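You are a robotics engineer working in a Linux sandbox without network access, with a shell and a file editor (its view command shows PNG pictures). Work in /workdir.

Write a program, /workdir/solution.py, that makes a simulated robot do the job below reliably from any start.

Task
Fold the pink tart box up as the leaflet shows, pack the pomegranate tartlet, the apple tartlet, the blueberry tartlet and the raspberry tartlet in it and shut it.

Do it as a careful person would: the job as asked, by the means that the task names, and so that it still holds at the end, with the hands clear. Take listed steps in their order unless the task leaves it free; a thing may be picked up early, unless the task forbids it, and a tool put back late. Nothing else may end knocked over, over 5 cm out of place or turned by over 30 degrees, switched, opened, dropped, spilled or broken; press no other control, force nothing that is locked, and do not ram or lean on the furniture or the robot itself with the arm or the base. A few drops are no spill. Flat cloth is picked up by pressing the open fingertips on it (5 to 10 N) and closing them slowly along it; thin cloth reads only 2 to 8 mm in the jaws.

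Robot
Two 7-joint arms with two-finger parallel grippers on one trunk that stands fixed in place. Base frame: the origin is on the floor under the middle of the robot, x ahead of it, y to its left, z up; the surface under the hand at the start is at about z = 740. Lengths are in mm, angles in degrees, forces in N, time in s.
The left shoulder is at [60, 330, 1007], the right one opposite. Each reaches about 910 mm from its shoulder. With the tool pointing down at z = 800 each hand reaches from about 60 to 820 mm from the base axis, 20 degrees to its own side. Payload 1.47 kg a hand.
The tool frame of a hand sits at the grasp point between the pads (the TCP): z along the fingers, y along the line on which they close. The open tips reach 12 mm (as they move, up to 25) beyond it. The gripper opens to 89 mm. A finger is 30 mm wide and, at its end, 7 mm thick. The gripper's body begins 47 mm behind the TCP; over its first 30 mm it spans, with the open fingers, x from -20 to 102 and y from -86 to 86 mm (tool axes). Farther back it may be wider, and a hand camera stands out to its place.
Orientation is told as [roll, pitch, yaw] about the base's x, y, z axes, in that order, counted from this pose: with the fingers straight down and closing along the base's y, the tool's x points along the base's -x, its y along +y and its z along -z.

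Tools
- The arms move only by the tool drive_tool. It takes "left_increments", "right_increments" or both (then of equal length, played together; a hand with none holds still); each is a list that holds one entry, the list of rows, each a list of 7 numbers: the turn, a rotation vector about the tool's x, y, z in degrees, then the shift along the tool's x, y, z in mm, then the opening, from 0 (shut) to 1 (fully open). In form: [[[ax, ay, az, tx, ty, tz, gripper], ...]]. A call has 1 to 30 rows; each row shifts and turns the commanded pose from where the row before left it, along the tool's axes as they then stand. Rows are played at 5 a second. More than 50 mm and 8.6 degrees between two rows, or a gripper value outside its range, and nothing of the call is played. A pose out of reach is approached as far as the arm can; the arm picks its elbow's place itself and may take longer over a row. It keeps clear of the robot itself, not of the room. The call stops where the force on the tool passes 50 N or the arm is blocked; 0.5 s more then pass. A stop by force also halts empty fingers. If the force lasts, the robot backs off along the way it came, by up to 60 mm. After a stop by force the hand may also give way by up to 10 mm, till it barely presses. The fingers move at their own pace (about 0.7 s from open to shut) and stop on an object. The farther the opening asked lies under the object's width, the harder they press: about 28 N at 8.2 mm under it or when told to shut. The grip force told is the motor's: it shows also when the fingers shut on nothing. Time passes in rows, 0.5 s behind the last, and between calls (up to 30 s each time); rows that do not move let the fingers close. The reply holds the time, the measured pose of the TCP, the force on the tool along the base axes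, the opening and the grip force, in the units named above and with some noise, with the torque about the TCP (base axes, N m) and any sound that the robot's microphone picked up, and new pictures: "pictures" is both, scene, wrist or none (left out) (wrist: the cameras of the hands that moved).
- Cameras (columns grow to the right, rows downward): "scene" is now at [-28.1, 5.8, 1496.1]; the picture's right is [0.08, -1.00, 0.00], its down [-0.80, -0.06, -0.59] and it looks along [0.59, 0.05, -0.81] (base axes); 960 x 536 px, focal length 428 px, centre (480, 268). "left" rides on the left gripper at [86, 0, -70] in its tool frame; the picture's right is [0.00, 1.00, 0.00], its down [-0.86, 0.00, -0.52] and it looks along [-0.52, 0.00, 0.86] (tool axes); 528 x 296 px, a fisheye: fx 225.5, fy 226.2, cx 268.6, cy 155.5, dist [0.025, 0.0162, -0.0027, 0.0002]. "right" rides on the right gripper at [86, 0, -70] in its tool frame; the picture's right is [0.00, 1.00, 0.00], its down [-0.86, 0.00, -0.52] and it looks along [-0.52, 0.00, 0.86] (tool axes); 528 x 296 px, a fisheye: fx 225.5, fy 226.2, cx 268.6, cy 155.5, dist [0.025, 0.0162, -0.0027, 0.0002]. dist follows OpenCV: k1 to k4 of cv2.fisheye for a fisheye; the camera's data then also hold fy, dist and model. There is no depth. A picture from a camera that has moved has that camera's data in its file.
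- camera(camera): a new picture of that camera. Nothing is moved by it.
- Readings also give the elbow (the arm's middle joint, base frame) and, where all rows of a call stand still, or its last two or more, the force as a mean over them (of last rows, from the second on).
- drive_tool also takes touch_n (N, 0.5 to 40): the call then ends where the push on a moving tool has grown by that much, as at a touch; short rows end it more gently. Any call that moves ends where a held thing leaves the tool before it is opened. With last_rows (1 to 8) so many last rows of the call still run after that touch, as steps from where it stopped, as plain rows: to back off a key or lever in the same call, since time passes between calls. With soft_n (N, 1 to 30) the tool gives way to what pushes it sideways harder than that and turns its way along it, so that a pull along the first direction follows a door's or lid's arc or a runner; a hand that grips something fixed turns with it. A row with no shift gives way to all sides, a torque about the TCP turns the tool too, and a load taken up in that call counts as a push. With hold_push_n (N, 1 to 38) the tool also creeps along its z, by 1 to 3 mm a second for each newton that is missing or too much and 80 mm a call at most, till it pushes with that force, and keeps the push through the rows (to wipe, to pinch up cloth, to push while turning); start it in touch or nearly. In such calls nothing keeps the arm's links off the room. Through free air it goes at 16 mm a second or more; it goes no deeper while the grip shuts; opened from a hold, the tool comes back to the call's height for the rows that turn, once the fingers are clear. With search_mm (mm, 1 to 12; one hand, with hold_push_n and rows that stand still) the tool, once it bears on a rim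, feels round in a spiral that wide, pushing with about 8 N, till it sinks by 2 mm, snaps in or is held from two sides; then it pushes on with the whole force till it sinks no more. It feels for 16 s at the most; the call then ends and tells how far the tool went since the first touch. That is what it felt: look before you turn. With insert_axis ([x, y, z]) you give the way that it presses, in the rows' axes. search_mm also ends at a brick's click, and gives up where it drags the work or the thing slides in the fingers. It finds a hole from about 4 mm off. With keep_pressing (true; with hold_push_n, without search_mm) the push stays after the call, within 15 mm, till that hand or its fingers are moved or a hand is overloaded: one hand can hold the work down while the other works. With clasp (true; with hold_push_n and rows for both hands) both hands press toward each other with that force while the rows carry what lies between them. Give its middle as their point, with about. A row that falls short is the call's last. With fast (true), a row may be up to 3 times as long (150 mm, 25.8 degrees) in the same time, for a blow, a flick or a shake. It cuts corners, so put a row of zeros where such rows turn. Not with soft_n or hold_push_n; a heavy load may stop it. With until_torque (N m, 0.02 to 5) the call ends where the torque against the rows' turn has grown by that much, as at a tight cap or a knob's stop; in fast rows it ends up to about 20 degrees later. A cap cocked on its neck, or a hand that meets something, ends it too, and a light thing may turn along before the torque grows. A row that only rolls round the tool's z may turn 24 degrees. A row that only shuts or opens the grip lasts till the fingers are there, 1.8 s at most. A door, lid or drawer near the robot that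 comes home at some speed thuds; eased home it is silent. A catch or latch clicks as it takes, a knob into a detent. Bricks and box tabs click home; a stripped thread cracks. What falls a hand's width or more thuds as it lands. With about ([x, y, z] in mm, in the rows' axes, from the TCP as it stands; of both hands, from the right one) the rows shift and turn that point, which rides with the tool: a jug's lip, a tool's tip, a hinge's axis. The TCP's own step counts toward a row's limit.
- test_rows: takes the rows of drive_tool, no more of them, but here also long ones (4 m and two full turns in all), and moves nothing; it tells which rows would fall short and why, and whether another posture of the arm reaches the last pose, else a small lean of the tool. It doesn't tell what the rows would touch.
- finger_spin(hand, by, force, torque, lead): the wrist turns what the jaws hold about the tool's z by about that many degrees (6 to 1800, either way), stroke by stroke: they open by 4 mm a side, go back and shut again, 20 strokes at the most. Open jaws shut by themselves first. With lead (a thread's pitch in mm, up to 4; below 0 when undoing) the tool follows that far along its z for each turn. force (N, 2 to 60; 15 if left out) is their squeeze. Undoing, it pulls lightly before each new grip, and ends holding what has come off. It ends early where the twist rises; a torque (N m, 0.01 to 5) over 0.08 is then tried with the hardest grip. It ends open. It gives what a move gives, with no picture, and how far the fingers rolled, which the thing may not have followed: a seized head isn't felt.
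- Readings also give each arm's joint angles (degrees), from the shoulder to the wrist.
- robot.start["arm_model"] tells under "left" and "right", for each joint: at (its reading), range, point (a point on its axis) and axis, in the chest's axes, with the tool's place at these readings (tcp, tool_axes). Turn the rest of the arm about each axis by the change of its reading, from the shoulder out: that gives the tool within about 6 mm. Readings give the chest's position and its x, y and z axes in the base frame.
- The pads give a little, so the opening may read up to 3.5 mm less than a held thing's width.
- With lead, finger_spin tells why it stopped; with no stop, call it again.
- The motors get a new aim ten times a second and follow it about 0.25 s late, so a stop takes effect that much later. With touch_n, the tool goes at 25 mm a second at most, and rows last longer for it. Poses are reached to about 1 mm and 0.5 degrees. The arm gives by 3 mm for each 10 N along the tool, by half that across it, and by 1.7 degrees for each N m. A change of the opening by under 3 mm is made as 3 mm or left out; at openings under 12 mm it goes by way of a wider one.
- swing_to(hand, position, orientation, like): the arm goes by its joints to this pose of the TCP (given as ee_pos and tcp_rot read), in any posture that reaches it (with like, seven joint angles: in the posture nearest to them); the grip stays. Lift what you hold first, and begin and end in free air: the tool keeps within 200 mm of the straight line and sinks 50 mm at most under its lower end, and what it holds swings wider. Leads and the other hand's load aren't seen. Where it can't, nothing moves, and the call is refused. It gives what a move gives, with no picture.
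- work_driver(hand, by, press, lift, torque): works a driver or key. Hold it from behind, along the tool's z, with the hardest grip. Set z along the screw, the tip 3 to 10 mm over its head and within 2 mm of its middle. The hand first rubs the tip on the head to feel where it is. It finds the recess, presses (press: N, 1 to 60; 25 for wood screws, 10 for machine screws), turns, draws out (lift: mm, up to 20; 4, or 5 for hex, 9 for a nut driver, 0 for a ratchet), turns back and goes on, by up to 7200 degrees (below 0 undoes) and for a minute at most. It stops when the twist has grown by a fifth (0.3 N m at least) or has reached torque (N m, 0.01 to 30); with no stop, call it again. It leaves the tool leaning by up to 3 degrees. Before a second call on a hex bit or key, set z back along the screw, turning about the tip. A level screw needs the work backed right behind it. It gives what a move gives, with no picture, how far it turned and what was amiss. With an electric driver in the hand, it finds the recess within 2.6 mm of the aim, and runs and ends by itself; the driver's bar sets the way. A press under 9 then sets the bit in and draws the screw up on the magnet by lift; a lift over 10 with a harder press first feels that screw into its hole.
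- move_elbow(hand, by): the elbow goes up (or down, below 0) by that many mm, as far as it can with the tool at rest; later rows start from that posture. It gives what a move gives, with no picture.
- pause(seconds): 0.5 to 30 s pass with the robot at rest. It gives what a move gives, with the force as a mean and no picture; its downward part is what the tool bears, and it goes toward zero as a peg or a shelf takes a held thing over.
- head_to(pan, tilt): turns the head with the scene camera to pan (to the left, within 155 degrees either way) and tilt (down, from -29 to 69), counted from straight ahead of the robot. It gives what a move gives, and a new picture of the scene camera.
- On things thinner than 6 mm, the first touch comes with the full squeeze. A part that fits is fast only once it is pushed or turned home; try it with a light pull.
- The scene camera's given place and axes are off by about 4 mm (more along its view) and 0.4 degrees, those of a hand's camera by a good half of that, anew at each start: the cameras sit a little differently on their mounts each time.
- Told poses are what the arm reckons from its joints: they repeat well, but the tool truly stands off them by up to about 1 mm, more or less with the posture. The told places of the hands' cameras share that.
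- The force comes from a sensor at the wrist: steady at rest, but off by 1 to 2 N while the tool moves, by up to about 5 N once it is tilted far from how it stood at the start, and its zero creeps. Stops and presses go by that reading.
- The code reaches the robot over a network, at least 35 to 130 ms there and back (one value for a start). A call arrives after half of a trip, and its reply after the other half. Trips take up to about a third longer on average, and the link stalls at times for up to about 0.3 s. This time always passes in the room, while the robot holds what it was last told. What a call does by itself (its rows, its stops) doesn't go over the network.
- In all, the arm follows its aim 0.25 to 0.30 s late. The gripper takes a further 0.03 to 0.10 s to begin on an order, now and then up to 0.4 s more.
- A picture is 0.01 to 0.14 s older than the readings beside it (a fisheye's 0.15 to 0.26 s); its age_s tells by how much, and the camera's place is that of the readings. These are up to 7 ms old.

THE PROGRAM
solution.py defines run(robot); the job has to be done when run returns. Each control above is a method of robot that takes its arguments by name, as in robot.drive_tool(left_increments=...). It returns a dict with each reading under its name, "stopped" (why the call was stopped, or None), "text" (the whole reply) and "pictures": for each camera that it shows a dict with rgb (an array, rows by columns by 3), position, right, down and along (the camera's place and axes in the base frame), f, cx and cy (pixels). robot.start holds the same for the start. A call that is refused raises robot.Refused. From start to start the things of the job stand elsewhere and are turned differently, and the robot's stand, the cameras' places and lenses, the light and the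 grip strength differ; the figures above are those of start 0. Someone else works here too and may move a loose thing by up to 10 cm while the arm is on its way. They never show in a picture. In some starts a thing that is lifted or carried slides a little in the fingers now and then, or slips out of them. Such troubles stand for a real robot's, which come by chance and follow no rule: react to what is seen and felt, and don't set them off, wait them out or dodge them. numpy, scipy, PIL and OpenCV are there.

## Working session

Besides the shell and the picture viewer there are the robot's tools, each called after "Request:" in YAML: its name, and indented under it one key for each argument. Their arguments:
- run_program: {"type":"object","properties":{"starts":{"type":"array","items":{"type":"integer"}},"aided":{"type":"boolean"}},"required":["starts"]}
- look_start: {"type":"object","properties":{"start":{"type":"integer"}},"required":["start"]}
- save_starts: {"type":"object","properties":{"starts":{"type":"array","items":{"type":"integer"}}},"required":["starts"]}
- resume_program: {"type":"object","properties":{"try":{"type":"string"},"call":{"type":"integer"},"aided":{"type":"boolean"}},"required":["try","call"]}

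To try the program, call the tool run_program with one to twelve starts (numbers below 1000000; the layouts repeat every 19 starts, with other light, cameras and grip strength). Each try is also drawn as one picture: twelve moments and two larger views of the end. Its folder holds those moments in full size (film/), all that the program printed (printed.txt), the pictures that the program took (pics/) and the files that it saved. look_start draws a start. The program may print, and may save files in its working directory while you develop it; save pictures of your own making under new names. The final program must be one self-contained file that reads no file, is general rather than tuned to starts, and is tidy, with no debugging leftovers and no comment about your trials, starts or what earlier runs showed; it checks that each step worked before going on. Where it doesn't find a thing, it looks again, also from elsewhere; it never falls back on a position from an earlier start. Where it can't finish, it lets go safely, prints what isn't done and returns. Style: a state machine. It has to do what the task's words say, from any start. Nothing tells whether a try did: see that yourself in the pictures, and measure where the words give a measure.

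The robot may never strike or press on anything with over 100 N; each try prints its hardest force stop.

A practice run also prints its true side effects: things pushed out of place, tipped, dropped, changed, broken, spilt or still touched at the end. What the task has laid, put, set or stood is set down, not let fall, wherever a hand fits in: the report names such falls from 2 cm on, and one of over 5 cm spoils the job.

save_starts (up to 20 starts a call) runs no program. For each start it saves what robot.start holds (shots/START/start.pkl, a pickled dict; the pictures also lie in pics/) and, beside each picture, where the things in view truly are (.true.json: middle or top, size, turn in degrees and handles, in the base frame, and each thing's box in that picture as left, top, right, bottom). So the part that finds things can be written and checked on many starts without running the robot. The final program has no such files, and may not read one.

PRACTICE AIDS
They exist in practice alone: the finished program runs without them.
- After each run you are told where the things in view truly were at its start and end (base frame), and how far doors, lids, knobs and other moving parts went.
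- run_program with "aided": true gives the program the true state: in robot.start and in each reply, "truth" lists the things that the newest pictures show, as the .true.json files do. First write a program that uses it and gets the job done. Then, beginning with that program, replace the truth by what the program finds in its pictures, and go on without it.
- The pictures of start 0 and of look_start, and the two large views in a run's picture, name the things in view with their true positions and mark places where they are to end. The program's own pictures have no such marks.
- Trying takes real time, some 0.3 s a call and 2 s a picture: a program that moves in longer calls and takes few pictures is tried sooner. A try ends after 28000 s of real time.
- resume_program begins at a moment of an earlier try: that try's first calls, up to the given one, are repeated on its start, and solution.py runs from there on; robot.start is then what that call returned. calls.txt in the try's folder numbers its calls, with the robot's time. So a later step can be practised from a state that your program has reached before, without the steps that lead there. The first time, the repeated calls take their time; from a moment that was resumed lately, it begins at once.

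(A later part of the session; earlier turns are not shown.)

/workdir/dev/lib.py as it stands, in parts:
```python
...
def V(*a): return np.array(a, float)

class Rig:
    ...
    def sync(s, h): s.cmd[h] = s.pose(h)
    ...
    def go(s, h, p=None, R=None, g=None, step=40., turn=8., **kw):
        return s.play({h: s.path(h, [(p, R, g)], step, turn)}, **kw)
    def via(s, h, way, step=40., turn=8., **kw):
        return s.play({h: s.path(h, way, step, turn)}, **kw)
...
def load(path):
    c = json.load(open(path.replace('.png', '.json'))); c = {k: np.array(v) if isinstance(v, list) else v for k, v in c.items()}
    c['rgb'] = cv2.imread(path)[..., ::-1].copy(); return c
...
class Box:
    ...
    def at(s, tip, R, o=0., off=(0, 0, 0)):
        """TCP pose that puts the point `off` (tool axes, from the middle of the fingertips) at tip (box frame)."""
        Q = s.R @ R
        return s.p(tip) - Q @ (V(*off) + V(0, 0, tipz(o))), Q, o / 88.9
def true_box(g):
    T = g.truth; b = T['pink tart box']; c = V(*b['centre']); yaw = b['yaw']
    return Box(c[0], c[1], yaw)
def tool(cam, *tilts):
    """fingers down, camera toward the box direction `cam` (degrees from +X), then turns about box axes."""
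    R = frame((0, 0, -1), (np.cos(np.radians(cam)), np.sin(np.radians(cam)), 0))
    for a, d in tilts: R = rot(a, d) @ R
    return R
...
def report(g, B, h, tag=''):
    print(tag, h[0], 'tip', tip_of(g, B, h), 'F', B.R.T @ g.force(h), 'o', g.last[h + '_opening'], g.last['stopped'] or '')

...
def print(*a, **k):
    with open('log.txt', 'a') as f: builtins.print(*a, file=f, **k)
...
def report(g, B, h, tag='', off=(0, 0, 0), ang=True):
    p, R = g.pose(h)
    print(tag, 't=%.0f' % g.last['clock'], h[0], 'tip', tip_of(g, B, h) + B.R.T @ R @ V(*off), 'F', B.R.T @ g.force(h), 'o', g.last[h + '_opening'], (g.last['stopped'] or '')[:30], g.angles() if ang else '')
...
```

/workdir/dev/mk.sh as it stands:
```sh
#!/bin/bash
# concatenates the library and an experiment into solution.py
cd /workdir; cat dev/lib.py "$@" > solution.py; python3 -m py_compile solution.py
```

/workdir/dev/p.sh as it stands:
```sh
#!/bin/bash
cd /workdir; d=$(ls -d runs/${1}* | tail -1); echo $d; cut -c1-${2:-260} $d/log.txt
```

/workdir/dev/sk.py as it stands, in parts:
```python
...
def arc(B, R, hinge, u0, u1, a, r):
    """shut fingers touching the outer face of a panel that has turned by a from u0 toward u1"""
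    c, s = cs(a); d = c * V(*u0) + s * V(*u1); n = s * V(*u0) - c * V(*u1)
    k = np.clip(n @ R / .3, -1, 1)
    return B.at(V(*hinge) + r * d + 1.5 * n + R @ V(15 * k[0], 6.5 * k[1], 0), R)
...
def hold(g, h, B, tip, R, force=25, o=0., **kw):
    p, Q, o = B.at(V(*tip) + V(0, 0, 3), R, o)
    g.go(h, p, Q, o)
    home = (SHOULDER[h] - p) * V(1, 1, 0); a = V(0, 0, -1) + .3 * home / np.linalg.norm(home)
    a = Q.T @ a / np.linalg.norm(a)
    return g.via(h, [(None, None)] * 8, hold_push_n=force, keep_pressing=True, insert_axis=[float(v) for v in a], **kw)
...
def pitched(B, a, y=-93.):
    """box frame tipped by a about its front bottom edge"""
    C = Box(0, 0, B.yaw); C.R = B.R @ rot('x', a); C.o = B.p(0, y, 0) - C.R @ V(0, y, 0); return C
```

View /workdir/start0/pics/000_scene.png

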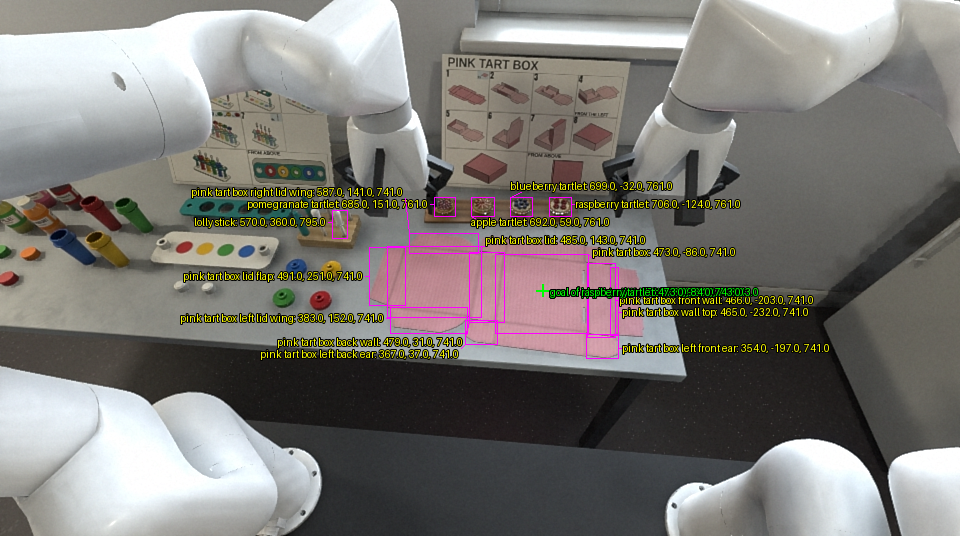

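View /workdir/v/leaf.png

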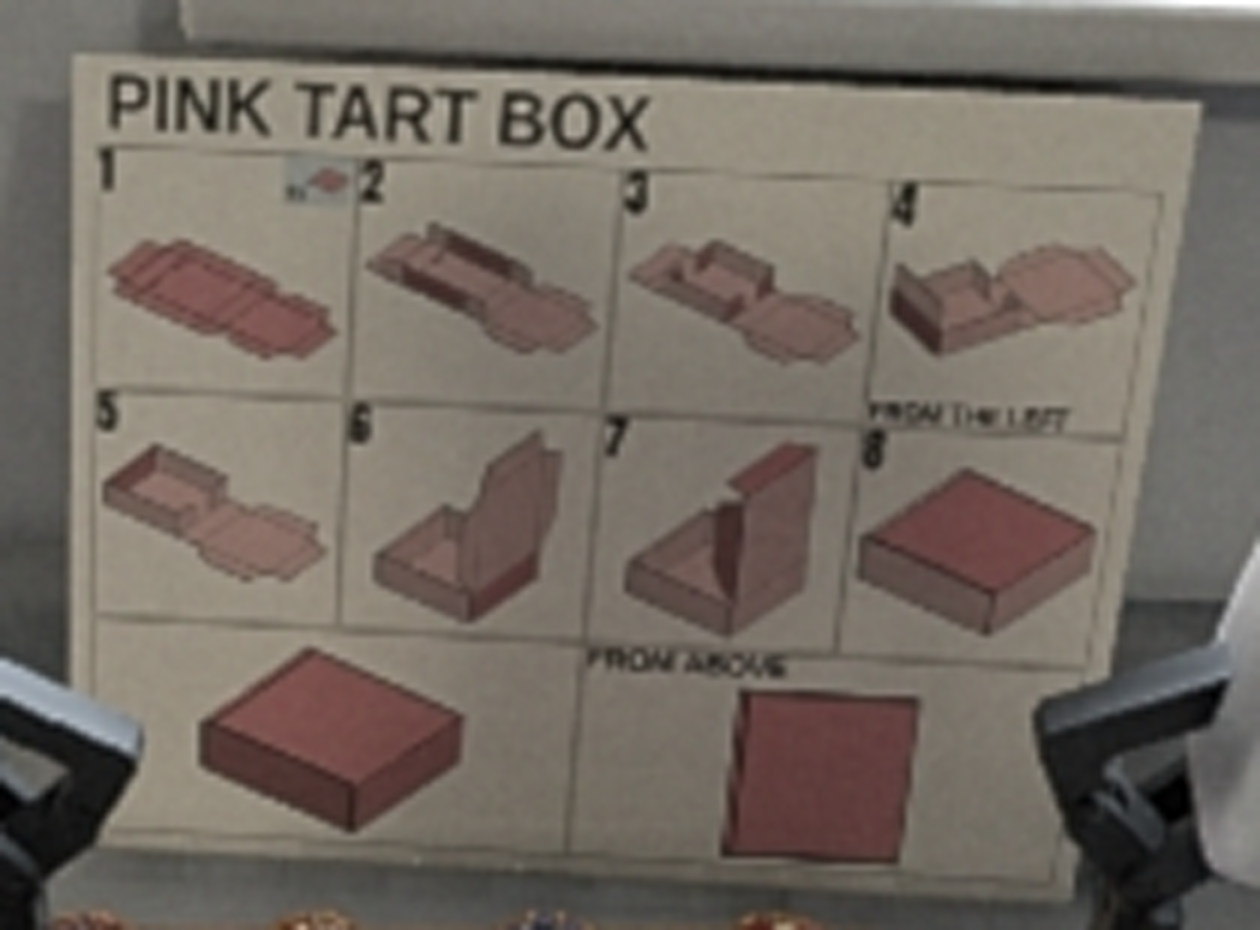

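View /workdir/runs/019_start0/film/11_255s.png

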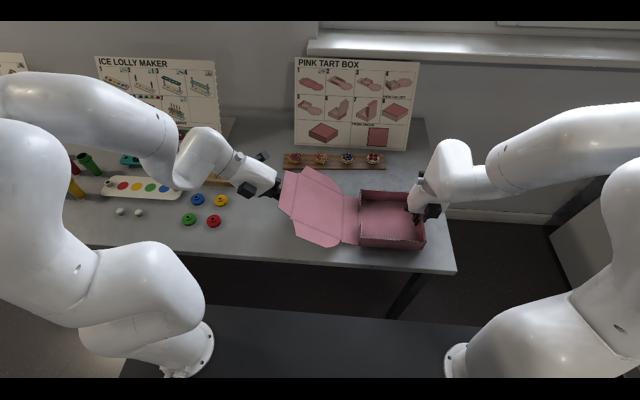

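```bash
cd /workdir; python3 - <<'E'
import json
t=json.load(open('shots/0/pics/000_scene.true.json'))
for x in (t['things'] if isinstance(t,dict) else t): print(json.dumps(x)[:420])
if isinstance(t,dict): print({k:v for k,v in t.items() if k!='things'})
E
```

```text
{"name": "pink tart box", "centre": [473.0, -86.0, 741.0], "size": [173.0, 183.0, 3.0], "yaw": -3.0, "tilt": 0, "foot_top_z": [740.0, 743.0], "box": [495, 254, 588, 333]}
{"name": "pomegranate tartlet", "centre": [685.0, 151.0, 761.0], "size": [54.0, 54.0, 27.0], "yaw": -86.0, "tilt": 0, "foot_top_z": [748.0, 775.0], "box": [434, 197, 455, 216]}
{"name": "pink tart box inside", "top": [473.0, -84.0, 743.0], "size": [146.0, 146.0], "yaw": -3.0}
{"name": "apple tartlet", "centre": [692.0, 59.0, 761.0], "size": [54.0, 54.0, 27.0], "yaw": -46.0, "tilt": 0, "foot_top_z": [748.0, 775.0], "box": [471, 197, 494, 216]}
{"name": "blueberry tartlet", "centre": [699.0, -32.0, 761.0], "size": [54.0, 54.0, 27.0], "yaw": -6.0, "tilt": 0, "foot_top_z": [748.0, 775.0], "box": [510, 197, 532, 216]}
{"name": "raspberry tartlet", "centre": [706.0, -124.0, 761.0], "size": [54.0, 54.0, 27.0], "yaw": 34.0, "tilt": 0, "foot_top_z": [748.0, 775.0], "box": [549, 197, 571, 216]}
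{"name": "pink tart box left lid wing", "centre": [383.0, 152.0, 741.0], "handles": [[369.0, 165.0, 741.0]], "moves": "turns", "axis": [0.05, 1.0, 0.0], "pivot": [403.0, 148.0, 741.0], "now": 0.0, "shut_open": [90.0, 0.0], "box": [390, 307, 467, 333]}
{"name": "pink tart box lid", "centre": [485.0, 143.0, 741.0], "moves": "turns", "axis": [1.0, -0.05, 0.0], "pivot": [480.0, 57.0, 741.0], "now": 0.0, "shut_open": [90.0, 0.0], "box": [387, 246, 481, 317]}
{"name": "pink tart box lid flap", "centre": [491.0, 251.0, 741.0], "handles": [[492.0, 264.0, 741.0]], "moves": "turns", "axis": [1.0, -0.05, 0.0], "pivot": [490.0, 229.0, 741.0], "now": 0.0, "shut_open": [90.0, 0.0], "box": [369, 247, 405, 305]}
{"name": "pink tart box back wall", "centre": [479.0, 31.0, 741.0], "moves": "turns", "axis": [1.0, -0.05, 0.0], "pivot": [478.0, 6.0, 741.0], "now": -0.0, "shut_open": [90.0, 0.0], "box": [469, 252, 504, 322]}
{"name": "pink tart box left back ear", "centre": [367.0, 37.0, 741.0], "handles": [[378.0, 58.0, 741.0]], "moves": "turns", "axis": [1.0, -0.05, 0.0], "pivot": [365.0, 9.0, 741.0], "now": 0.0, "shut_open": [90.0, 0.0], "box": [465, 320, 497, 344]}
{"name": "lolly stick", "centre": [570.0, 360.0, 795.0], "size": [18.0, 18.0, 102.0], "yaw": -90.0, "tilt": 0, "foot_top_z": [744.0, 846.0], "box": [332, 210, 347, 238]}
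{"name": "pink tart box front wall", "centre": [466.0, -203.0, 741.0], "moves": "turns", "axis": [-1.0, 0.05, 0.0], "pivot": [468.0, -177.0, 741.0], "now": -0.0, "shut_open": [90.0, 0.0], "box": [587, 263, 615, 337]}
{"name": "pink tart box wall top", "centre": [465.0, -232.0, 741.0], "moves": "turns", "axis": [-1.0, 0.05, 0.0], "pivot": [465.0, -228.0, 741.0], "now": -0.0, "shut_open": [90.0, 0.0], "box": [610, 267, 618, 335]}
{"name": "pink tart box left front ear", "centre": [354.0, -197.0, 741.0], "handles": [[363.0, -220.0, 741.0]], "moves": "turns", "axis": [-1.0, 0.05, 0.0], "pivot": [355.0, -168.0, 741.0], "now": -0.0, "shut_open": [90.0, 0.0], "box": [586, 334, 618, 358]}
{"name": "pink tart box right lid wing", "centre": [587.0, 141.0, 741.0], "handles": [[603.0, 152.0, 741.0]], "moves": "turns", "axis": [-0.05, -1.0, 0.0], "pivot": [567.0, 139.0, 741.0], "now": 0.0, "shut_open": [90.0, 0.0], "box": [409, 233, 478, 253]}
{'time_s': 0.0}
```

```bash
cd /workdir; cat > solution.py <<'E'
import time
def run(robot):
    t = time.time(); r = robot.pause(seconds=20)
    print('wall', time.strftime('%H:%M:%S', time.gmtime(t)), time.strftime('%H:%M:%S', time.gmtime()))
    print(r['text']); print(sorted(r))
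E
```

```text
(no output)
```

Request:
run_program:
  starts: [0,1,2]
  aided: true

```text
start 0: the program ran to its end; ended at 21 s after 1 calls; force stops 0; side effects: none; picture: runs/020_start0/film.png
truly, at the start (base frame, mm): pink tart box middle [473.0, -86.0, 741.0], turned -3.0 degrees; pomegranate tartlet middle [685.0, 151.0, 761.0], turned -86.0 degrees; pink tart box inside top [473.0, -84.0, 743.0], turned -3.0 degrees; apple tartlet middle [692.0, 59.0, 761.0], turned -46.0 degrees; blueberry tartlet middle [699.0, -32.0, 761.0], turned -6.0 degrees; raspberry tartlet middle [706.0, -124.0, 761.0], turned 34.0 degrees; pink tart box left lid wing middle [383.0, 152.0, 741.0], turned to 0.0 degrees (shut 90.0, open 0.0); pink tart box lid middle [485.0, 143.0, 741.0], turned to 0.0 degrees (shut 90.0, open 0.0); pink tart box lid flap middle [491.0, 251.0, 741.0], turned to 0.0 degrees (shut 90.0, open 0.0); pink tart box back wall middle [479.0, 31.0, 741.0], turned to -0.0 degrees (shut 90.0, open 0.0); pink tart box left back ear middle [367.0, 37.0, 741.0], turned to 0.0 degrees (shut 90.0, open 0.0); lolly stick middle [570.0, 360.0, 795.0], turned -90.0 degrees; pink tart box front wall middle [466.0, -203.0, 741.0], turned to -0.0 degrees (shut 90.0, open 0.0); pink tart box wall top middle [465.0, -232.0, 741.0], turned to -0.0 degrees (shut 90.0, open 0.0); pink tart box left front ear middle [354.0, -197.0, 741.0], turned to -0.0 degrees (shut 90.0, open 0.0); pink tart box right lid wing middle [587.0, 141.0, 741.0], turned to 0.0 degrees (shut 90.0, open 0.0)
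truly, at the end (base frame, mm): pink tart box middle [473.0, -86.0, 741.0], turned -3.0 degrees; pomegranate tartlet middle [685.0, 151.0, 761.0], turned -86.0 degrees; pink tart box inside top [473.0, -84.0, 743.0], turned -3.0 degrees; apple tartlet middle [692.0, 59.0, 761.0], turned -46.0 degrees; blueberry tartlet middle [699.0, -32.0, 761.0], turned -6.0 degrees; raspberry tartlet middle [706.0, -124.0, 761.0], turned 34.0 degrees; pink tart box left lid wing middle [383.0, 152.0, 741.0], turned to 0.0 degrees (shut 90.0, open 0.0); pink tart box lid middle [485.0, 143.0, 741.0], turned to 0.0 degrees (shut 90.0, open 0.0); pink tart box lid flap middle [491.0, 251.0, 741.0], turned to 0.0 degrees (shut 90.0, open 0.0); pink tart box back wall middle [479.0, 31.0, 741.0], turned to -0.0 degrees (shut 90.0, open 0.0); pink tart box left back ear middle [367.0, 37.0, 741.0], turned to 0.0 degrees (shut 90.0, open 0.0); lolly stick middle [570.0, 360.0, 795.0], turned -90.0 degrees; pink tart box front wall middle [466.0, -203.0, 741.0], turned to -0.0 degrees (shut 90.0, open 0.0); pink tart box wall top middle [465.0, -232.0, 741.0], turned to -0.0 degrees (shut 90.0, open 0.0); pink tart box left front ear middle [354.0, -197.0, 741.0], turned to -0.0 degrees (shut 90.0, open 0.0); pink tart box right lid wing middle [587.0, 141.0, 741.0], turned to 0.0 degrees (shut 90.0, open 0.0)
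truly, parts that move: pink tart box left lid wing turns from 90 (shut) to 0 (open) degrees: 0 at the start, 0 to 0 on the way, 0 at the end; pink tart box lid turns from 90 (shut) to 0 (open) degrees: 0 at the start, 0 to 0 on the way, 0 at the end; pink tart box lid flap turns from 90 (shut) to 0 (open) degrees: 0 at the start, 0 to 0 on the way, 0 at the end; pink tart box back wall turns from 90 (shut) to 0 (open) degrees: -0 at the start, -0 to -0 on the way, -0 at the end; pink tart box left back ear turns from 90 (shut) to 0 (open) degrees: 0 at the start, 0 to 0 on the way, 0 at the end; pink tart box front wall turns from 90 (shut) to 0 (open) degrees: -0 at the start, -0 to -0 on the way, -0 at the end; pink tart box wall top turns from 90 (shut) to 0 (open) degrees: -0 at the start, -0 to -0 on the way, -0 at the end; pink tart box left front ear turns from 90 (shut) to 0 (open) degrees: -0 at the start, -0 to -0 on the way, -0 at the end
wall 21:30:10 21:30:23
clock: 20.6
left_ee_pos: [431.7, 167.3, 1025.6]
left_tcp_rot: [0.0, 0.0, 0.0]
left_ft_force: [-0.1, 0.0, 0.1]
left_mean force: [-0.1, -0.08, 0.03]
left_moment: [0.0, -0.02, 0.01]
left_opening: 88.9
left_finger_force: 0.0
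left_joint angles: [39.4, -14.6, -14.1, 122.0, -3.7, 72.1, -153.1]
left_elbow: [49.0, 354.9, 1303.1]
right_ee_pos: [415.3, -204.5, 1057.7]
right_tcp_rot: [0.0, 0.0, 0.0]
right_ft_force: [0.1, 0.0, -0.1]
right_mean force: [0.01, -0.05, -0.06]
right_moment: [0.0, 0.01, 0.0]
right_opening: 88.9
right_finger_force: 0.0
right_joint angles: [80.2, -32.4, -46.6, 120.8, -23.1, 83.3, -138.8]
right_elbow: [76.2, -461.1, 1274.1]
chest position: [-0.1, 0.1, 1007.2]
chest axes: [[1.0, 0.0, 0.0], [0.0, 1.0, 0.0], [0.0, 0.0, 1.0]]
head pan, tilt: [4.6, 53.8]
['chest axes', 'chest position', 'clock', 'head pan, tilt', 'left_ee_pos', 'left_elbow', 'left_finger_force', 'left_ft_force', 'left_joint angles', 'left_mean force', 'left_moment', 'left_opening', 'left_tcp_rot', 'pictures', 'right_ee_pos', 'right_elbow', 'right_finger_force', 'right_ft_force', 'right_joint angles', 'right_mean force', 'right_moment', 'right_opening', 'right_tcp_rot', 'stopped', 'text', 'truth']

start 1: the program ran to its end; ended at 21 s after 1 calls; force stops 0; side effects: none; picture: runs/020_start1/film.png
truly, at the start (base frame, mm): pink tart box middle [458.0, -23.0, 741.0], turned -7.0 degrees; pomegranate tartlet middle [687.0, 161.0, 761.0], turned -92.0 degrees; pink tart box inside top [458.0, -21.0, 743.0], turned -7.0 degrees; apple tartlet middle [683.0, 69.0, 761.0], turned -52.0 degrees; blueberry tartlet middle [680.0, -23.0, 761.0], turned -12.0 degrees; raspberry tartlet middle [676.0, -115.0, 761.0], turned 28.0 degrees; pink tart box wall top middle [441.0, -168.0, 741.0], turned to -0.0 degrees (shut 90.0, open 0.0); pink tart box front wall middle [444.0, -139.0, 741.0], turned to -0.0 degrees (shut 90.0, open 0.0); pink tart box inner wall middle [438.0, -196.0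, 741.0], turned to 0.0 degrees (shut 90.0, open 0.0); pink tart box left lid wing middle [384.0, 220.0, 741.0], turned to 0.0 degrees (shut 90.0, open 0.0); pink tart box lid middle [485.0, 205.0, 741.0], turned to 0.0 degrees (shut 90.0, open 0.0); pink tart box left front ear middle [333.0, -126.0, 741.0], turned to -0.0 degrees (shut 90.0, open 0.0); pink tart box right front ear middle [556.0, -152.0, 741.0], turned to -0.0 degrees (shut 90.0, open 0.0); pink tart box left back ear middle [360.0, 106.0, 741.0], turned to 0.0 degrees (shut 90.0, open 0.0); pink tart box back wall middle [472.0, 94.0, 741.0], turned to -0.0 degrees (shut 90.0, open 0.0); pink tart box lid flap middle [497.0, 312.0, 741.0], turned to 0.0 degrees (shut 90.0, open 0.0)
truly, at the end (base frame, mm): pink tart box middle [458.0, -23.0, 741.0], turned -7.0 degrees; pomegranate tartlet middle [687.0, 161.0, 761.0], turned -92.0 degrees; pink tart box inside top [458.0, -21.0, 743.0], turned -7.0 degrees; apple tartlet middle [683.0, 69.0, 761.0], turned -52.0 degrees; blueberry tartlet middle [680.0, -23.0, 761.0], turned -12.0 degrees; raspberry tartlet middle [676.0, -115.0, 761.0], turned 28.0 degrees; pink tart box wall top middle [441.0, -168.0, 741.0], turned to -0.0 degrees (shut 90.0, open 0.0); pink tart box front wall middle [444.0, -139.0, 741.0], turned to -0.0 degrees (shut 90.0, open 0.0); pink tart box inner wall middle [438.0, -196.0, 741.0], turned to 0.0 degrees (shut 90.0, open 0.0); pink tart box left lid wing middle [384.0, 220.0, 741.0], turned to 0.0 degrees (shut 90.0, open 0.0); pink tart box lid middle [485.0, 205.0, 741.0], turned to 0.0 degrees (shut 90.0, open 0.0); pink tart box left front ear middle [333.0, -126.0, 741.0], turned to -0.0 degrees (shut 90.0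, open 0.0); pink tart box right front ear middle [556.0, -152.0, 741.0], turned to -0.0 degrees (shut 90.0, open 0.0); pink tart box left back ear middle [360.0, 106.0, 741.0], turned to 0.0 degrees (shut 90.0, open 0.0); pink tart box back wall middle [472.0, 94.0, 741.0], turned to -0.0 degrees (shut 90.0, open 0.0); pink tart box lid flap middle [497.0, 312.0, 741.0], turned to 0.0 degrees (shut 90.0, open 0.0)
truly, parts that move: pink tart box wall top turns from 90 (shut) to 0 (open) degrees: -0 at the start, -0 to -0 on the way, -0 at the end; pink tart box front wall turns from 90 (shut) to 0 (open) degrees: -0 at the start, -0 to -0 on the way, -0 at the end; pink tart box inner wall turns from 90 (shut) to 0 (open) degrees: 0 at the start, 0 to 0 on the way, 0 at the end; pink tart box left lid wing turns from 90 (shut) to 0 (open) degrees: 0 at the start, 0 to 0 on the way, 0 at the end; pink tart box lid turns from 90 (shut) to 0 (open) degrees: 0 at the start, 0 to 0 on the way, 0 at the end; pink tart box left front ear turns from 90 (shut) to 0 (open) degrees: -0 at the start, -0 to -0 on the way, -0 at the end; pink tart box right front ear turns from 90 (shut) to 0 (open) degrees: -0 at the start, -0 to -0 on the way, -0 at the end; pink tart box left back ear turns from 90 (shut) to 0 (open) degrees: 0 at the start, 0 to 0 on the way, 0 at the end
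wall 21:30:10 21:30:26
clock: 20.6
left_ee_pos: [417.4, 199.6, 1028.7]
left_tcp_rot: [0.0, 0.0, 0.0]
left_ft_force: [-0.2, -0.1, -0.1]
left_mean force: [-0.14, -0.07, -0.1]
left_moment: [0.01, -0.02, 0.0]
left_opening: 89.0
left_finger_force: 0.0
left_joint angles: [38.4, -19.8, -15.8, 125.8, -5.5, 73.4, -154.9]
left_elbow: [28.0, 373.1, 1299.9]
right_ee_pos: [435.5, -156.3, 1016.9]
right_tcp_rot: [0.0, 0.0, 0.0]
right_ft_force: [0.0, 0.1, -0.1]
right_mean force: [0.03, 0.03, -0.07]
right_moment: [0.0, 0.01, 0.0]
right_opening: 89.0
right_finger_force: 0.1
right_joint angles: [83.1, -20.8, -50.9, 121.2, -16.8, 73.1, -140.9]
right_elbow: [92.0, -407.8, 1293.0]
chest position: [-0.0, 0.1, 1007.0]
chest axes: [[1.0, 0.0, 0.0], [0.0, 1.0, 0.0], [0.0, 0.0, 1.0]]
head pan, tilt: [4.9, 54.0]
['chest axes', 'chest position', 'clock', 'head pan, tilt', 'left_ee_pos', 'left_elbow', 'left_finger_force', 'left_ft_force', 'left_joint angles', 'left_mean force', 'left_moment', 'left_opening', 'left_tcp_rot', 'pictures', 'right_ee_pos', 'right_elbow', 'right_finger_force', 'right_ft_force', 'right_joint angles', 'right_mean force', 'right_moment', 'right_opening', 'right_tcp_rot', 'stopped', 'text', 'truth']

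start 2: the program ran to its end; ended at 21 s after 1 calls; force stops 0; side effects: none; picture: runs/020_start2/film.png
truly, at the start (base frame, mm): pink tart box middle [455.0, -11.0, 741.0], turned 14.0 degrees; pomegranate tartlet middle [688.0, 68.0, 761.0], turned -93.0 degrees; pink tart box inside top [455.0, -9.0, 743.0], turned 14.0 degrees; apple tartlet middle [683.0, -24.0, 761.0], turned -53.0 degrees; blueberry tartlet middle [678.0, -115.0, 761.0], turned -13.0 degrees; raspberry tartlet middle [673.0, -207.0, 761.0], turned 27.0 degrees; pink tart box back wall middle [426.0, 103.0, 741.0], turned to -0.0 degrees (shut 90.0, open 0.0); pink tart box right back ear middle [535.0, 130.0, 741.0], turned to 0.0 degrees (shut 90.0, open 0.0); pink tart box lid middle [398.0, 211.0, 741.0], turned to 0.0 degrees (shut 90.0, open 0.0); pink tart box right lid wing middle [496.0, 240.0, 741.0], turned to 0.0 degrees (shut 90.0, open 0.0); pink tart box left back ear middle [318.0, 74.0, 741.0], turned to 0.0 degrees (shut 90.0, open 0.0); pink tart box right side middle [564.0, 17.0, 741.0], turned to 0.0 degrees (shut 90.0, open 0.0); pink tart box left lid wing middle [298.0, 189.0, 741.0], turned to 0.0 degrees (shut 90.0, open 0.0); pink tart box left side middle [347.0, -39.0, 741.0], turned to 0.0 degrees (shut 90.0, open 0.0); pink tart box left front ear middle [376.0, -153.0, 741.0], turned to -0.0 degrees (shut 90.0, open 0.0); pink tart box wall top middle [492.0, -153.0, 741.0], turned to -0.0 degrees (shut 90.0, open 0.0)
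truly, at the end (base frame, mm): pink tart box middle [455.0, -11.0, 741.0], turned 14.0 degrees; pomegranate tartlet middle [688.0, 68.0, 761.0], turned -93.0 degrees; pink tart box inside top [455.0, -9.0, 743.0], turned 14.0 degrees; apple tartlet middle [683.0, -24.0, 761.0], turned -53.0 degrees; blueberry tartlet middle [678.0, -115.0, 761.0], turned -13.0 degrees; raspberry tartlet middle [673.0, -207.0, 761.0], turned 27.0 degrees; pink tart box back wall middle [426.0, 103.0, 741.0], turned to -0.0 degrees (shut 90.0, open 0.0); pink tart box right back ear middle [535.0, 130.0, 741.0], turned to 0.0 degrees (shut 90.0, open 0.0); pink tart box lid middle [398.0, 211.0, 741.0], turned to 0.0 degrees (shut 90.0, open 0.0); pink tart box right lid wing middle [496.0, 240.0, 741.0], turned to 0.0 degrees (shut 90.0, open 0.0); pink tart box left back ear middle [318.0, 74.0, 741.0], turned to 0.0 degrees (shut 90.0, open 0.0); pink tart box right side middle [564.0, 17.0, 741.0], turned to 0.0 degrees (shut 90.0, open 0.0); pink tart box left lid wing middle [298.0, 189.0, 741.0], turned to 0.0 degrees (shut 90.0, open 0.0); pink tart box left side middle [347.0, -39.0, 741.0], turned to 0.0 degrees (shut 90.0, open 0.0); pink tart box left front ear middle [376.0, -153.0, 741.0], turned to -0.0 degrees (shut 90.0, open 0.0); pink tart box wall top middle [492.0, -153.0, 741.0], turned to -0.0 degrees (shut 90.0, open 0.0)
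truly, parts that move: pink tart box back wall turns from 90 (shut) to 0 (open) degrees: -0 at the start, -0 to -0 on the way, -0 at the end; pink tart box right back ear turns from 90 (shut) to 0 (open) degrees: 0 at the start, 0 to 0 on the way, 0 at the end; pink tart box lid turns from 90 (shut) to 0 (open) degrees: 0 at the start, 0 to 0 on the way, 0 at the end; pink tart box right lid wing turns from 90 (shut) to 0 (open) degrees: 0 at the start, 0 to 0 on the way, 0 at the end; pink tart box left back ear turns from 90 (shut) to 0 (open) degrees: 0 at the start, 0 to 0 on the way, 0 at the end; pink tart box right side turns from 90 (shut) to 0 (open) degrees: 0 at the start, 0 to 0 on the way, 0 at the end; pink tart box left lid wing turns from 90 (shut) to 0 (open) degrees: 0 at the start, 0 to 0 on the way, 0 at the end; pink tart box left side turns from 90 (shut) to 0 (open) degrees: 0 at the start, 0 to 0 on the way, 0 at the end
wall 21:30:10 21:30:27
clock: 20.6
left_ee_pos: [446.2, 121.6, 976.1]
left_tcp_rot: [0.2, -0.2, -0.2]
left_ft_force: [0.0, 0.0, 0.0]
left_mean force: [-0.02, 0.01, -0.02]
left_moment: [0.0, 0.0, 0.0]
left_opening: 88.9
left_finger_force: 0.0
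left_joint angles: [31.4, -6.1, -2.8, 122.2, -0.6, 63.9, -151.3]
left_elbow: [79.1, 321.0, 1304.1]
right_ee_pos: [429.5, -173.2, 1045.0]
right_tcp_rot: [0.0, -0.1, 0.0]
right_ft_force: [0.2, 0.1, 0.0]
right_mean force: [0.04, 0.02, -0.01]
right_moment: [-0.01, 0.03, 0.0]
right_opening: 88.9
right_finger_force: 0.0
right_joint angles: [84.4, -26.3, -50.3, 119.0, -20.4, 79.1, -138.9]
right_elbow: [90.1, -433.0, 1284.9]
chest position: [-0.0, 0.0, 1007.0]
chest axes: [[1.0, 0.0, 0.0], [0.0, 1.0, 0.0], [0.0, 0.0, 1.0]]
head pan, tilt: [1.0, 54.1]
['chest axes', 'chest position', 'clock', 'head pan, tilt', 'left_ee_pos', 'left_elbow', 'left_finger_force', 'left_ft_force', 'left_joint angles', 'left_mean force', 'left_moment', 'left_opening', 'left_tcp_rot', 'pictures', 'right_ee_pos', 'right_elbow', 'right_finger_force', 'right_ft_force', 'right_joint angles', 'right_mean force', 'right_moment', 'right_opening', 'right_tcp_rot', 'stopped', 'text', 'truth']
```

```bash
cd /workdir
cat >> dev/sk.py <<'E'
STD = ('clock', 'left_', 'right_', 'chest', 'head')
def sounds(g): return [l[:200] for l in g.last['text'].split('\n') if l.strip() and not l.startswith(STD)]
def lid_box(g):
    t = g.truth['pink tart box lid']; a = t['axis']; yaw = np.degrees(np.arctan2(a[1], a[0]))
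    B = Box(0, 0, yaw); B.o = V(t['pivot'][0], t['pivot'][1], 740) - B.R @ V(0, 142.7, 0); print('lid frame', B.o, round(yaw, 1), t['pivot'], t['centre']); return B
E
cat > dev/e12.py <<'E'
def run(robot):
    g = Rig(robot); B = Box(450, -162, 0)
    RH = tool(0, ('x', -15)); RP = tool(0, ('x', 15)); RV = tool(0); RA = tool(0, ('x', -45))
    h = 'right'; g.grip[h] = 2 / 88.9
    g.via(h, [B.at((0, -88.3, 20), RV, 40)] * 3 + [B.at((0, -88.3, 70), RV, 40)] + [B.at((0, -88.3, 70), RV, 0)] * 3 + [B.at((0, -87, 60), RV, 0)], pictures='wrist'); report(g, B, h, 'above')
    for z in (54, 52, 50, 48):
        g.via(h, [B.at((0, -87, z), RV, 0)] * 3, pictures='wrist' if z in (52, 48) else None); report(g, B, h, f'roof {z}'); print(sounds(g))
    g.via(h, [B.at((0, -88.3, 70), RV, 0)] + [B.at((0, -88.3, 70), RV, 40)] * 3, pictures='wrist'); report(g, B, h, 'free'); print(sounds(g))
    g.via(h, [B.at((0, -88.3, 20), RV, 40)] * 2 + [B.at((0, -88.3, 20), RV, 2)] * 4)
    h = 'left'
    g.via(h, [B.at((0, 385, 80), RA), B.at((0, 385, 7), RA)])
    C = pitched(B, 9)
    g.via('right', [C.at((0, -88.3, 20), RV, 2)] * 3, turn=3)
    g.go(h, *B.at((0, 335, 7), RA), step=20)
    g.via('right', [B.at((0, -88.3, 19), RV, 2)] * 3, turn=3)
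    g.via(h, [arc(B, tool(0, ('x', -np.interp(a, (0, 45, 90), (45, 45, 30)))), (0, 91.6, 1.5), (0, 1, 0), (0, 0, 1), a, np.interp(a, (0, 45, 90), (243, 200, 120))) for a in range(5, 91, 5)] + [(None, None)], pictures='both'); report(g, B, h, 'lid')
    g.via(h, [arc(B, RA, (0, 91.6, 1.5), (0, 1, 0), (0, 0, 1), a, r) for a, r in ((80, 130), (65, 160), (50, 190), (35, 220), (20, 250))] + [B.at((0, 347, 7), RA)] * 2, pictures='both'); report(g, B, h, 'free')
    h = 'right'
    g.via(h, [B.at((0, -88.3, 20), RV, 40)] * 3 + [B.at((0, -88.3, 80), RV, 40), B.at((0, 100, 150), RP, 0), B.at((0, 170, 140), RP, 0)], pictures='both'); report(g, B, h, 'over'); print(g.truth['pink tart box lid'])
    for y, z in ((180, 70), (195, 35), (205, 8)):
        g.via(h, [B.at((0, y, z), RP)] * 2, step=15, pictures='both'); report(g, B, h, 'down')
    hold(g, h, B, (0, 205, 3), RP, pictures='both'); report(g, B, h, 'hold'); B = lid_box(g)
    h = 'left'
    F = lambda a: arc(B, tool(0, ('x', -np.interp(a, (40, 120), (45, 15)))), (0, 315.7, 1.5), (0, 1, 0), (0, 0, 1), a, 30)
    g.via(h, [F(a) for a in (40, 55, 70, 85, 100, 115, 130, 145, 160)] + [F(172)] * 15, pictures='wrist'); report(g, B, h, 'flap')
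    g.via(h, [F(a) for a in (140, 110, 80, 60, 60)], pictures='both'); report(g, B, h, 'free')
    s = 1
    g.via('right', [B.at((0, 205, 30), RP), B.at((0, 190, 60), RP), B.at((0, 175, 130), RP), (None, None)], step=15, pictures='both'); g.sync('right'); report(g, B, 'right', 'up')
    B = true_box(g)
    g.via(h, [B.at((0, 345, 15), RA), B.at((s * 120, 345, 7), RA), B.at((s * 120, 285, 7), RA)], pictures='both'); report(g, B, h, 'under')
    h = 'right'
    g.go(h, *B.at((s * 40, 160, 130), RP))
    for y, z in ((168, 60), (180, 30), (185, 8)):
        g.via(h, [B.at((s * 40, y, z), RP)] * 2, step=15, pictures='both'); report(g, B, h, 'down')
    hold(g, h, B, (s * 40, 185, 3), RP, pictures='both'); report(g, B, h, 'hold'); B = lid_box(g)
    h = 'left'
    W = lambda a, y=268: arc(B, RH, (s * 82, y, 1.5), (s, 0, 0), (0, 0, 1), a, 30)
    g.via(h, [B.at((s * 106, 280, 10), RA), B.at((s * 110, 268, 16), RH)], pictures='wrist'); report(g, B, h, 'beside')
    g.via(h, [W(a) for a in (70, 85, 100, 115, 130, 145, 160)] + [W(172)] * 15, pictures='wrist'); report(g, B, h, 'wing')
    g.via(h, [W(a) for a in (140, 110, 80, 60, 60)], pictures='both'); report(g, B, h, 'free')
E
dev/mk.sh dev/sk.py dev/e12.py
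```

```text
(no output)
```

Request:
resume_program:
  try: "019_start0"
  call: 85
  aided: true

```text
start 0: the program ran to its end; ended at 308 s after 32 calls; force stops 1, the hardest at 50 N; side effects: tart box lid is still touched; picture: runs/021_start0/film.png
truly, at the start (base frame, mm): pink tart box middle [473.0, -86.0, 741.0], turned -3.0 degrees; pomegranate tartlet middle [685.0, 151.0, 761.0], turned -86.0 degrees; pink tart box inside top [473.0, -84.0, 743.0], turned -3.0 degrees; apple tartlet middle [692.0, 59.0, 761.0], turned -46.0 degrees; blueberry tartlet middle [699.0, -32.0, 761.0], turned -6.0 degrees; raspberry tartlet middle [706.0, -124.0, 761.0], turned 34.0 degrees; pink tart box left lid wing middle [383.0, 152.0, 741.0], turned to 0.0 degrees (shut 90.0, open 0.0); pink tart box lid middle [485.0, 143.0, 741.0], turned to 0.0 degrees (shut 90.0, open 0.0); pink tart box lid flap middle [491.0, 251.0, 741.0], turned to 0.0 degrees (shut 90.0, open 0.0); pink tart box back wall middle [479.0, 31.0, 741.0], turned to -0.0 degrees (shut 90.0, open 0.0); pink tart box left back ear middle [367.0, 37.0, 741.0], turned to 0.0 degrees (shut 90.0, open 0.0); lolly stick middle [570.0, 360.0, 795.0], turned -90.0 degrees; pink tart box front wall middle [466.0, -203.0, 741.0], turned to -0.0 degrees (shut 90.0, open 0.0); pink tart box wall top middle [465.0, -232.0, 741.0], turned to -0.0 degrees (shut 90.0, open 0.0); pink tart box left front ear middle [354.0, -197.0, 741.0], turned to -0.0 degrees (shut 90.0, open 0.0); pink tart box right lid wing middle [587.0, 141.0, 741.0], turned to 0.0 degrees (shut 90.0, open 0.0)
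truly, at the end (base frame, mm): pink tart box middle [460.0, -177.0, 742.0], turned -2.0 degrees; pomegranate tartlet middle [685.0, 151.0, 761.0], turned -86.0 degrees; pink tart box inside top [461.0, -175.0, 744.0], turned -2.0 degrees; apple tartlet middle [692.0, 59.0, 761.0], turned -46.0 degrees; blueberry tartlet middle [699.0, -32.0, 761.0], turned -6.0 degrees; raspberry tartlet middle [706.0, -124.0, 761.0], turned 34.0 degrees; pink tart box lid middle [467.0, 52.0, 741.0], turned to 1.9 degrees (shut 90.0, open 0.0); pink tart box right lid wing middle [569.0, 52.0, 742.0], turned to 0.1 degrees (shut 90.0, open 0.0); pink tart box back wall middle [464.0, -60.0, 742.0], turned to -2.4 degrees (shut 90.0, open 0.0); pink tart box right back ear middle [521.0, -90.0, 768.0], turned to 87.4 degrees (shut 90.0, open 0.0); pink tart box lid flap middle [470.0, 136.0, 762.0], turned to 95.4 degrees (shut 90.0, open 0.0); pink tart box left back ear middle [405.0, -88.0, 769.0], turned to 91.9 degrees (shut 90.0, open 0.0); tart board middle [695.0, 13.0, 744.0], turned -86.0 degrees; pink tart box left lid wing middle [365.0, 58.0, 742.0], turned to 0.1 degrees (shut 90.0, open 0.0); pink tart box right side middle [546.0, -180.0, 768.0], turned to 91.0 degrees (shut 90.0, open 0.0); pink tart box left side middle [373.0, -175.0, 768.0], turned to 88.7 degrees (shut 90.0, open 0.0)
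truly, parts that move: pink tart box left lid wing turns from 90 (shut) to 0 (open) degrees: 0 at the start, 0 to 0.1 on the way, 0.1 at the end; pink tart box lid turns from 90 (shut) to 0 (open) degrees: 0 at the start, -1.3 to 106.2 on the way, 1.9 at the end; pink tart box lid flap turns from 90 (shut) to 0 (open) degrees: 0 at the start, -0.1 to 169 on the way, 95.4 at the end; pink tart box back wall turns from 90 (shut) to 0 (open) degrees: -0 at the start, -2.7 to 8.1 on the way, -2.4 at the end; pink tart box left back ear turns from 90 (shut) to 0 (open) degrees: 0 at the start, -17.5 to 92.4 on the way, 91.9 at the end; pink tart box front wall turns from 90 (shut) to 0 (open) degrees: -0 at the start, -0 to 90.7 on the way, 89.7 at the end; pink tart box wall top turns from 90 (shut) to 0 (open) degrees: -0 at the start, -0 to 97.8 on the way, 79.5 at the end; pink tart box left front ear turns from 90 (shut) to 0 (open) degrees: -0 at the start, -17.5 to 162.6 on the way, 89.6 at the end
```

```bash
cd /workdir; dev/p.sh
```

```text
runs/021_start0
above t=240 r tip [ -0.1 -86.8  59.9] F [ 0.4 -0.3 -0.1] o 0.0  front=90 inner=101 Lbe=92 Lfe=90 L=89 Rbe=120 Rfe=90 R=91 top=78 | [468.0, -178.0, 741.0] -3.0 0
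roof 54 t=241 r tip [  0.3 -86.8  53.7] F [ 0.2 -0.3  0. ] o 0.0  front=90 inner=101 Lbe=92 Lfe=90 L=89 Rbe=120 Rfe=90 R=91 top=78 | [468.0, -178.0, 741.0] -3.0 0
["right joints allow a turn about the tool's z of: [160.0, -180.0]", 'stops so far: 1, the hardest at 50 N']
roof 52 t=242 r tip [  0.2 -86.6  51.7] F [ 0.3 -0.2  0. ] o 0.0  front=90 inner=101 Lbe=92 Lfe=90 L=89 Rbe=120 Rfe=90 R=91 top=78 | [468.0, -178.0, 741.0] -3.0 0
["right joints allow a turn about the tool's z of: [160.0, -180.0]", 'stops so far: 1, the hardest at 50 N']
roof 50 t=244 r tip [  0.3 -86.6  49.6] F [ 0.1 -0.2 -0.1] o 0.0  front=90 inner=101 Lbe=92 Lfe=90 L=89 Rbe=120 Rfe=90 R=91 top=78 | [468.0, -178.0, 741.0] -3.0 0
["right joints allow a turn about the tool's z of: [160.0, -180.0]", 'stops so far: 1, the hardest at 50 N']
roof 48 t=245 r tip [  0.2 -86.7  47.7] F [0.2 0.  0. ] o 0.0  front=90 inner=101 Lbe=92 Lfe=90 L=89 Rbe=120 Rfe=90 R=91 top=78 | [468.0, -178.0, 741.0] -3.0 0
["right joints allow a turn about the tool's z of: [160.0, -180.0]", 'stops so far: 1, the hardest at 50 N']
free t=247 r tip [  0.4 -88.   69.8] F [ 0.3 -0.1 -0.1] o 40.2  front=90 inner=101 Lbe=92 Lfe=90 L=89 Rbe=120 Rfe=90 R=91 top=78 | [468.0, -178.0, 741.0] -3.0 0
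["right joints allow a turn about the tool's z of: [160.0, -180.0]", 'stops so far: 1, the hardest at 50 N']
lid t=261 l tip [ -0.3  98.2 118.2] F [ 1.2  0.7 -0.7] o 0.0  back=8 front=90 inner=101 Lbe=92 Lfe=90 L=89 lid=106 flap=1 Rbe=88 Rfe=90 R=91 top=79 | [465.0, -162.0, 742.0] 0.0 0
free t=265 l tip [ -2.2 346.8   7.9] F [ 0.9 -0.2 -0.3] o 0.0  back=8 front=90 inner=101 Lbe=92 Lfe=90 L=89 lid=43 flap=1 Rbe=88 Rfe=90 R=91 top=80 | [465.0, -161.0, 742.0] 0.0 0
over t=268 r tip [ -0.4 171.2 139.5] F [ 0.3 -0.4 -0.2] o 0.0  front=90 inner=101 Lbe=92 Lfe=90 L=89 lid=43 flap=1 Rbe=88 Rfe=90 R=91 top=80 | [465.0, -162.0, 742.0] 0.0 0
{'name': 'pink tart box lid', 'centre': [465.0, 44.0, 801.0], 'moves': 'turns', 'axis': [1.0, 0.0, 0.0], 'pivot': [465.0, -19.0, 741.0], 'now': 43.3, 'shut_open': [90.0, 0.0]}
down t=270 r tip [ -0.8 180.2  69.8] F [ 0.3 -0.5 -0.1] o 0.0  front=90 inner=101 Lbe=92 Lfe=90 L=89 lid=43 flap=1 Rbe=88 Rfe=90 R=91 top=80 | [465.0, -162.0, 742.0] 0.0 0
down t=271 r tip [ -1.1 195.2  34.3] F [ 0.3 -0.4 -0.2] o 0.0  back=-1 front=90 inner=101 Lbe=92 Lfe=90 L=89 lid=30 flap=1 Rbe=88 Rfe=90 R=91 top=80 | [465.0, -162.0, 742.0] 0.0 0
down t=273 r tip [ -0.2 204.3  11.2] F [-1.8 -3.6  7.5] o 0.0  back=-3 front=90 inner=101 Lbe=92 Lfe=90 L=89 lid=10 flap=9 Rbe=88 Rfe=90 R=91 top=80 | [466.0, -160.0, 742.0] 0.0 1
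hold t=276 r tip [ -0.  205.5   2.7] F [-3.1 -3.2 27.9] o 0.0  back=-3 front=90 inner=101 Lbe=92 Lfe=90 L=89 lid=2 flap=44 Rbe=88 Rfe=90 R=91 top=80 | [466.0, -160.0, 742.0] 0.0 1
lid frame [ 466.  -159.7  740. ] 0.0 [466.0, -17.0, 741.0] [466.0, 70.0, 741.0]
flap t=281 l tip [ -1.7 284.3   9.7] F [1.8 0.9 2.2] o 0.0  back=-3 front=90 inner=101 Lbe=92 Lfe=90 L=89 lid=2 flap=169 Rbe=88 Rfe=90 R=91 top=80 | [466.0, -160.0, 742.0] 0.0 1
free t=283 l tip [ -2.  337.3  24.2] F [ 0.6  0.  -0.9] o 0.0  back=-3 front=90 inner=101 Lbe=92 Lfe=90 L=89 lid=2 flap=96 Rbe=88 Rfe=90 R=91 top=80 | [466.0, -160.0, 742.0] 0.0 1
up t=286 r tip [ -4.1 171.8 112.7] F [ 0.3 -0.4 -0.2] o 0.0  back=-2 front=90 inner=101 Lbe=92 Lfe=90 L=89 lid=5 flap=96 Rbe=88 Rfe=90 R=91 top=80 | [469.0, -161.0, 742.0] 0.0 1
under t=289 l tip [118.5 286.2   8.1] F [ 0.4  0.4 -0.4] o 0.0  back=-2 front=90 inner=101 Lbe=92 Lfe=90 L=89 lid=5 flap=95 Rbe=87 Rfe=90 R=91 top=80 | [460.0, -177.0, 742.0] -2.0 1
down t=293 r tip [ 39.  168.3  59.1] F [ 0.3 -0.6 -0.2] o 0.0  back=-2 front=90 inner=101 Lbe=92 Lfe=90 L=89 lid=5 flap=95 Rbe=87 Rfe=90 R=91 top=80 | [460.0, -177.0, 742.0] -2.0 1
down t=294 r tip [ 38.9 180.3  29.4] F [ 0.3 -0.6 -0.4] o 0.0  back=-2 front=90 inner=101 Lbe=92 Lfe=90 L=89 lid=5 flap=95 Rbe=87 Rfe=90 R=91 top=80 | [460.0, -177.0, 742.0] -2.0 1
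down t=296 r tip [ 39.4 185.4   7.2] F [ 0.3 -0.5 -0.3] o 0.0  back=-2 front=90 inner=101 Lbe=92 Lfe=90 L=89 lid=5 flap=95 Rbe=87 Rfe=90 R=91 top=80 | [460.0, -177.0, 742.0] -2.0 1
hold t=299 r tip [ 39.2 185.3   2.8] F [-5.  -4.7 28.7] o 0.0  back=-2 front=90 inner=101 Lbe=92 Lfe=90 L=89 lid=2 flap=95 Rbe=87 Rfe=90 R=91 top=80 | [460.0, -177.0, 742.0] -2.0 1
lid frame [ 460.7 -177.6  740. ] -1.7 [465.0, -35.0, 741.0] [467.0, 52.0, 741.0]
beside t=300 l tip [108.5 269.1  17. ] F [ 0.7 -0.3 -0.3] o 0.0  back=-2 front=90 inner=101 Lbe=92 Lfe=90 L=89 lid=2 flap=95 Rbe=87 Rfe=90 R=91 top=80 | [460.0, -177.0, 742.0] -2.0 1
wing t=306 l tip [ 57.8 262.8   9.1] F [ 0.4 -0.3 -0.4] o 0.0  back=-2 front=90 inner=101 Lbe=92 Lfe=90 L=89 lid=2 flap=95 Rbe=87 Rfe=90 R=91 top=80 | [460.0, -177.0, 742.0] -2.0 1
free t=308 l tip [112.4 271.7  26.5] F [ 0.4 -0.4 -0.4] o 0.0  back=-2 front=90 inner=101 Lbe=92 Lfe=90 L=89 lid=2 flap=95 Rbe=87 Rfe=90 R=91 top=80 | [460.0, -177.0, 742.0] -2.0 1
```

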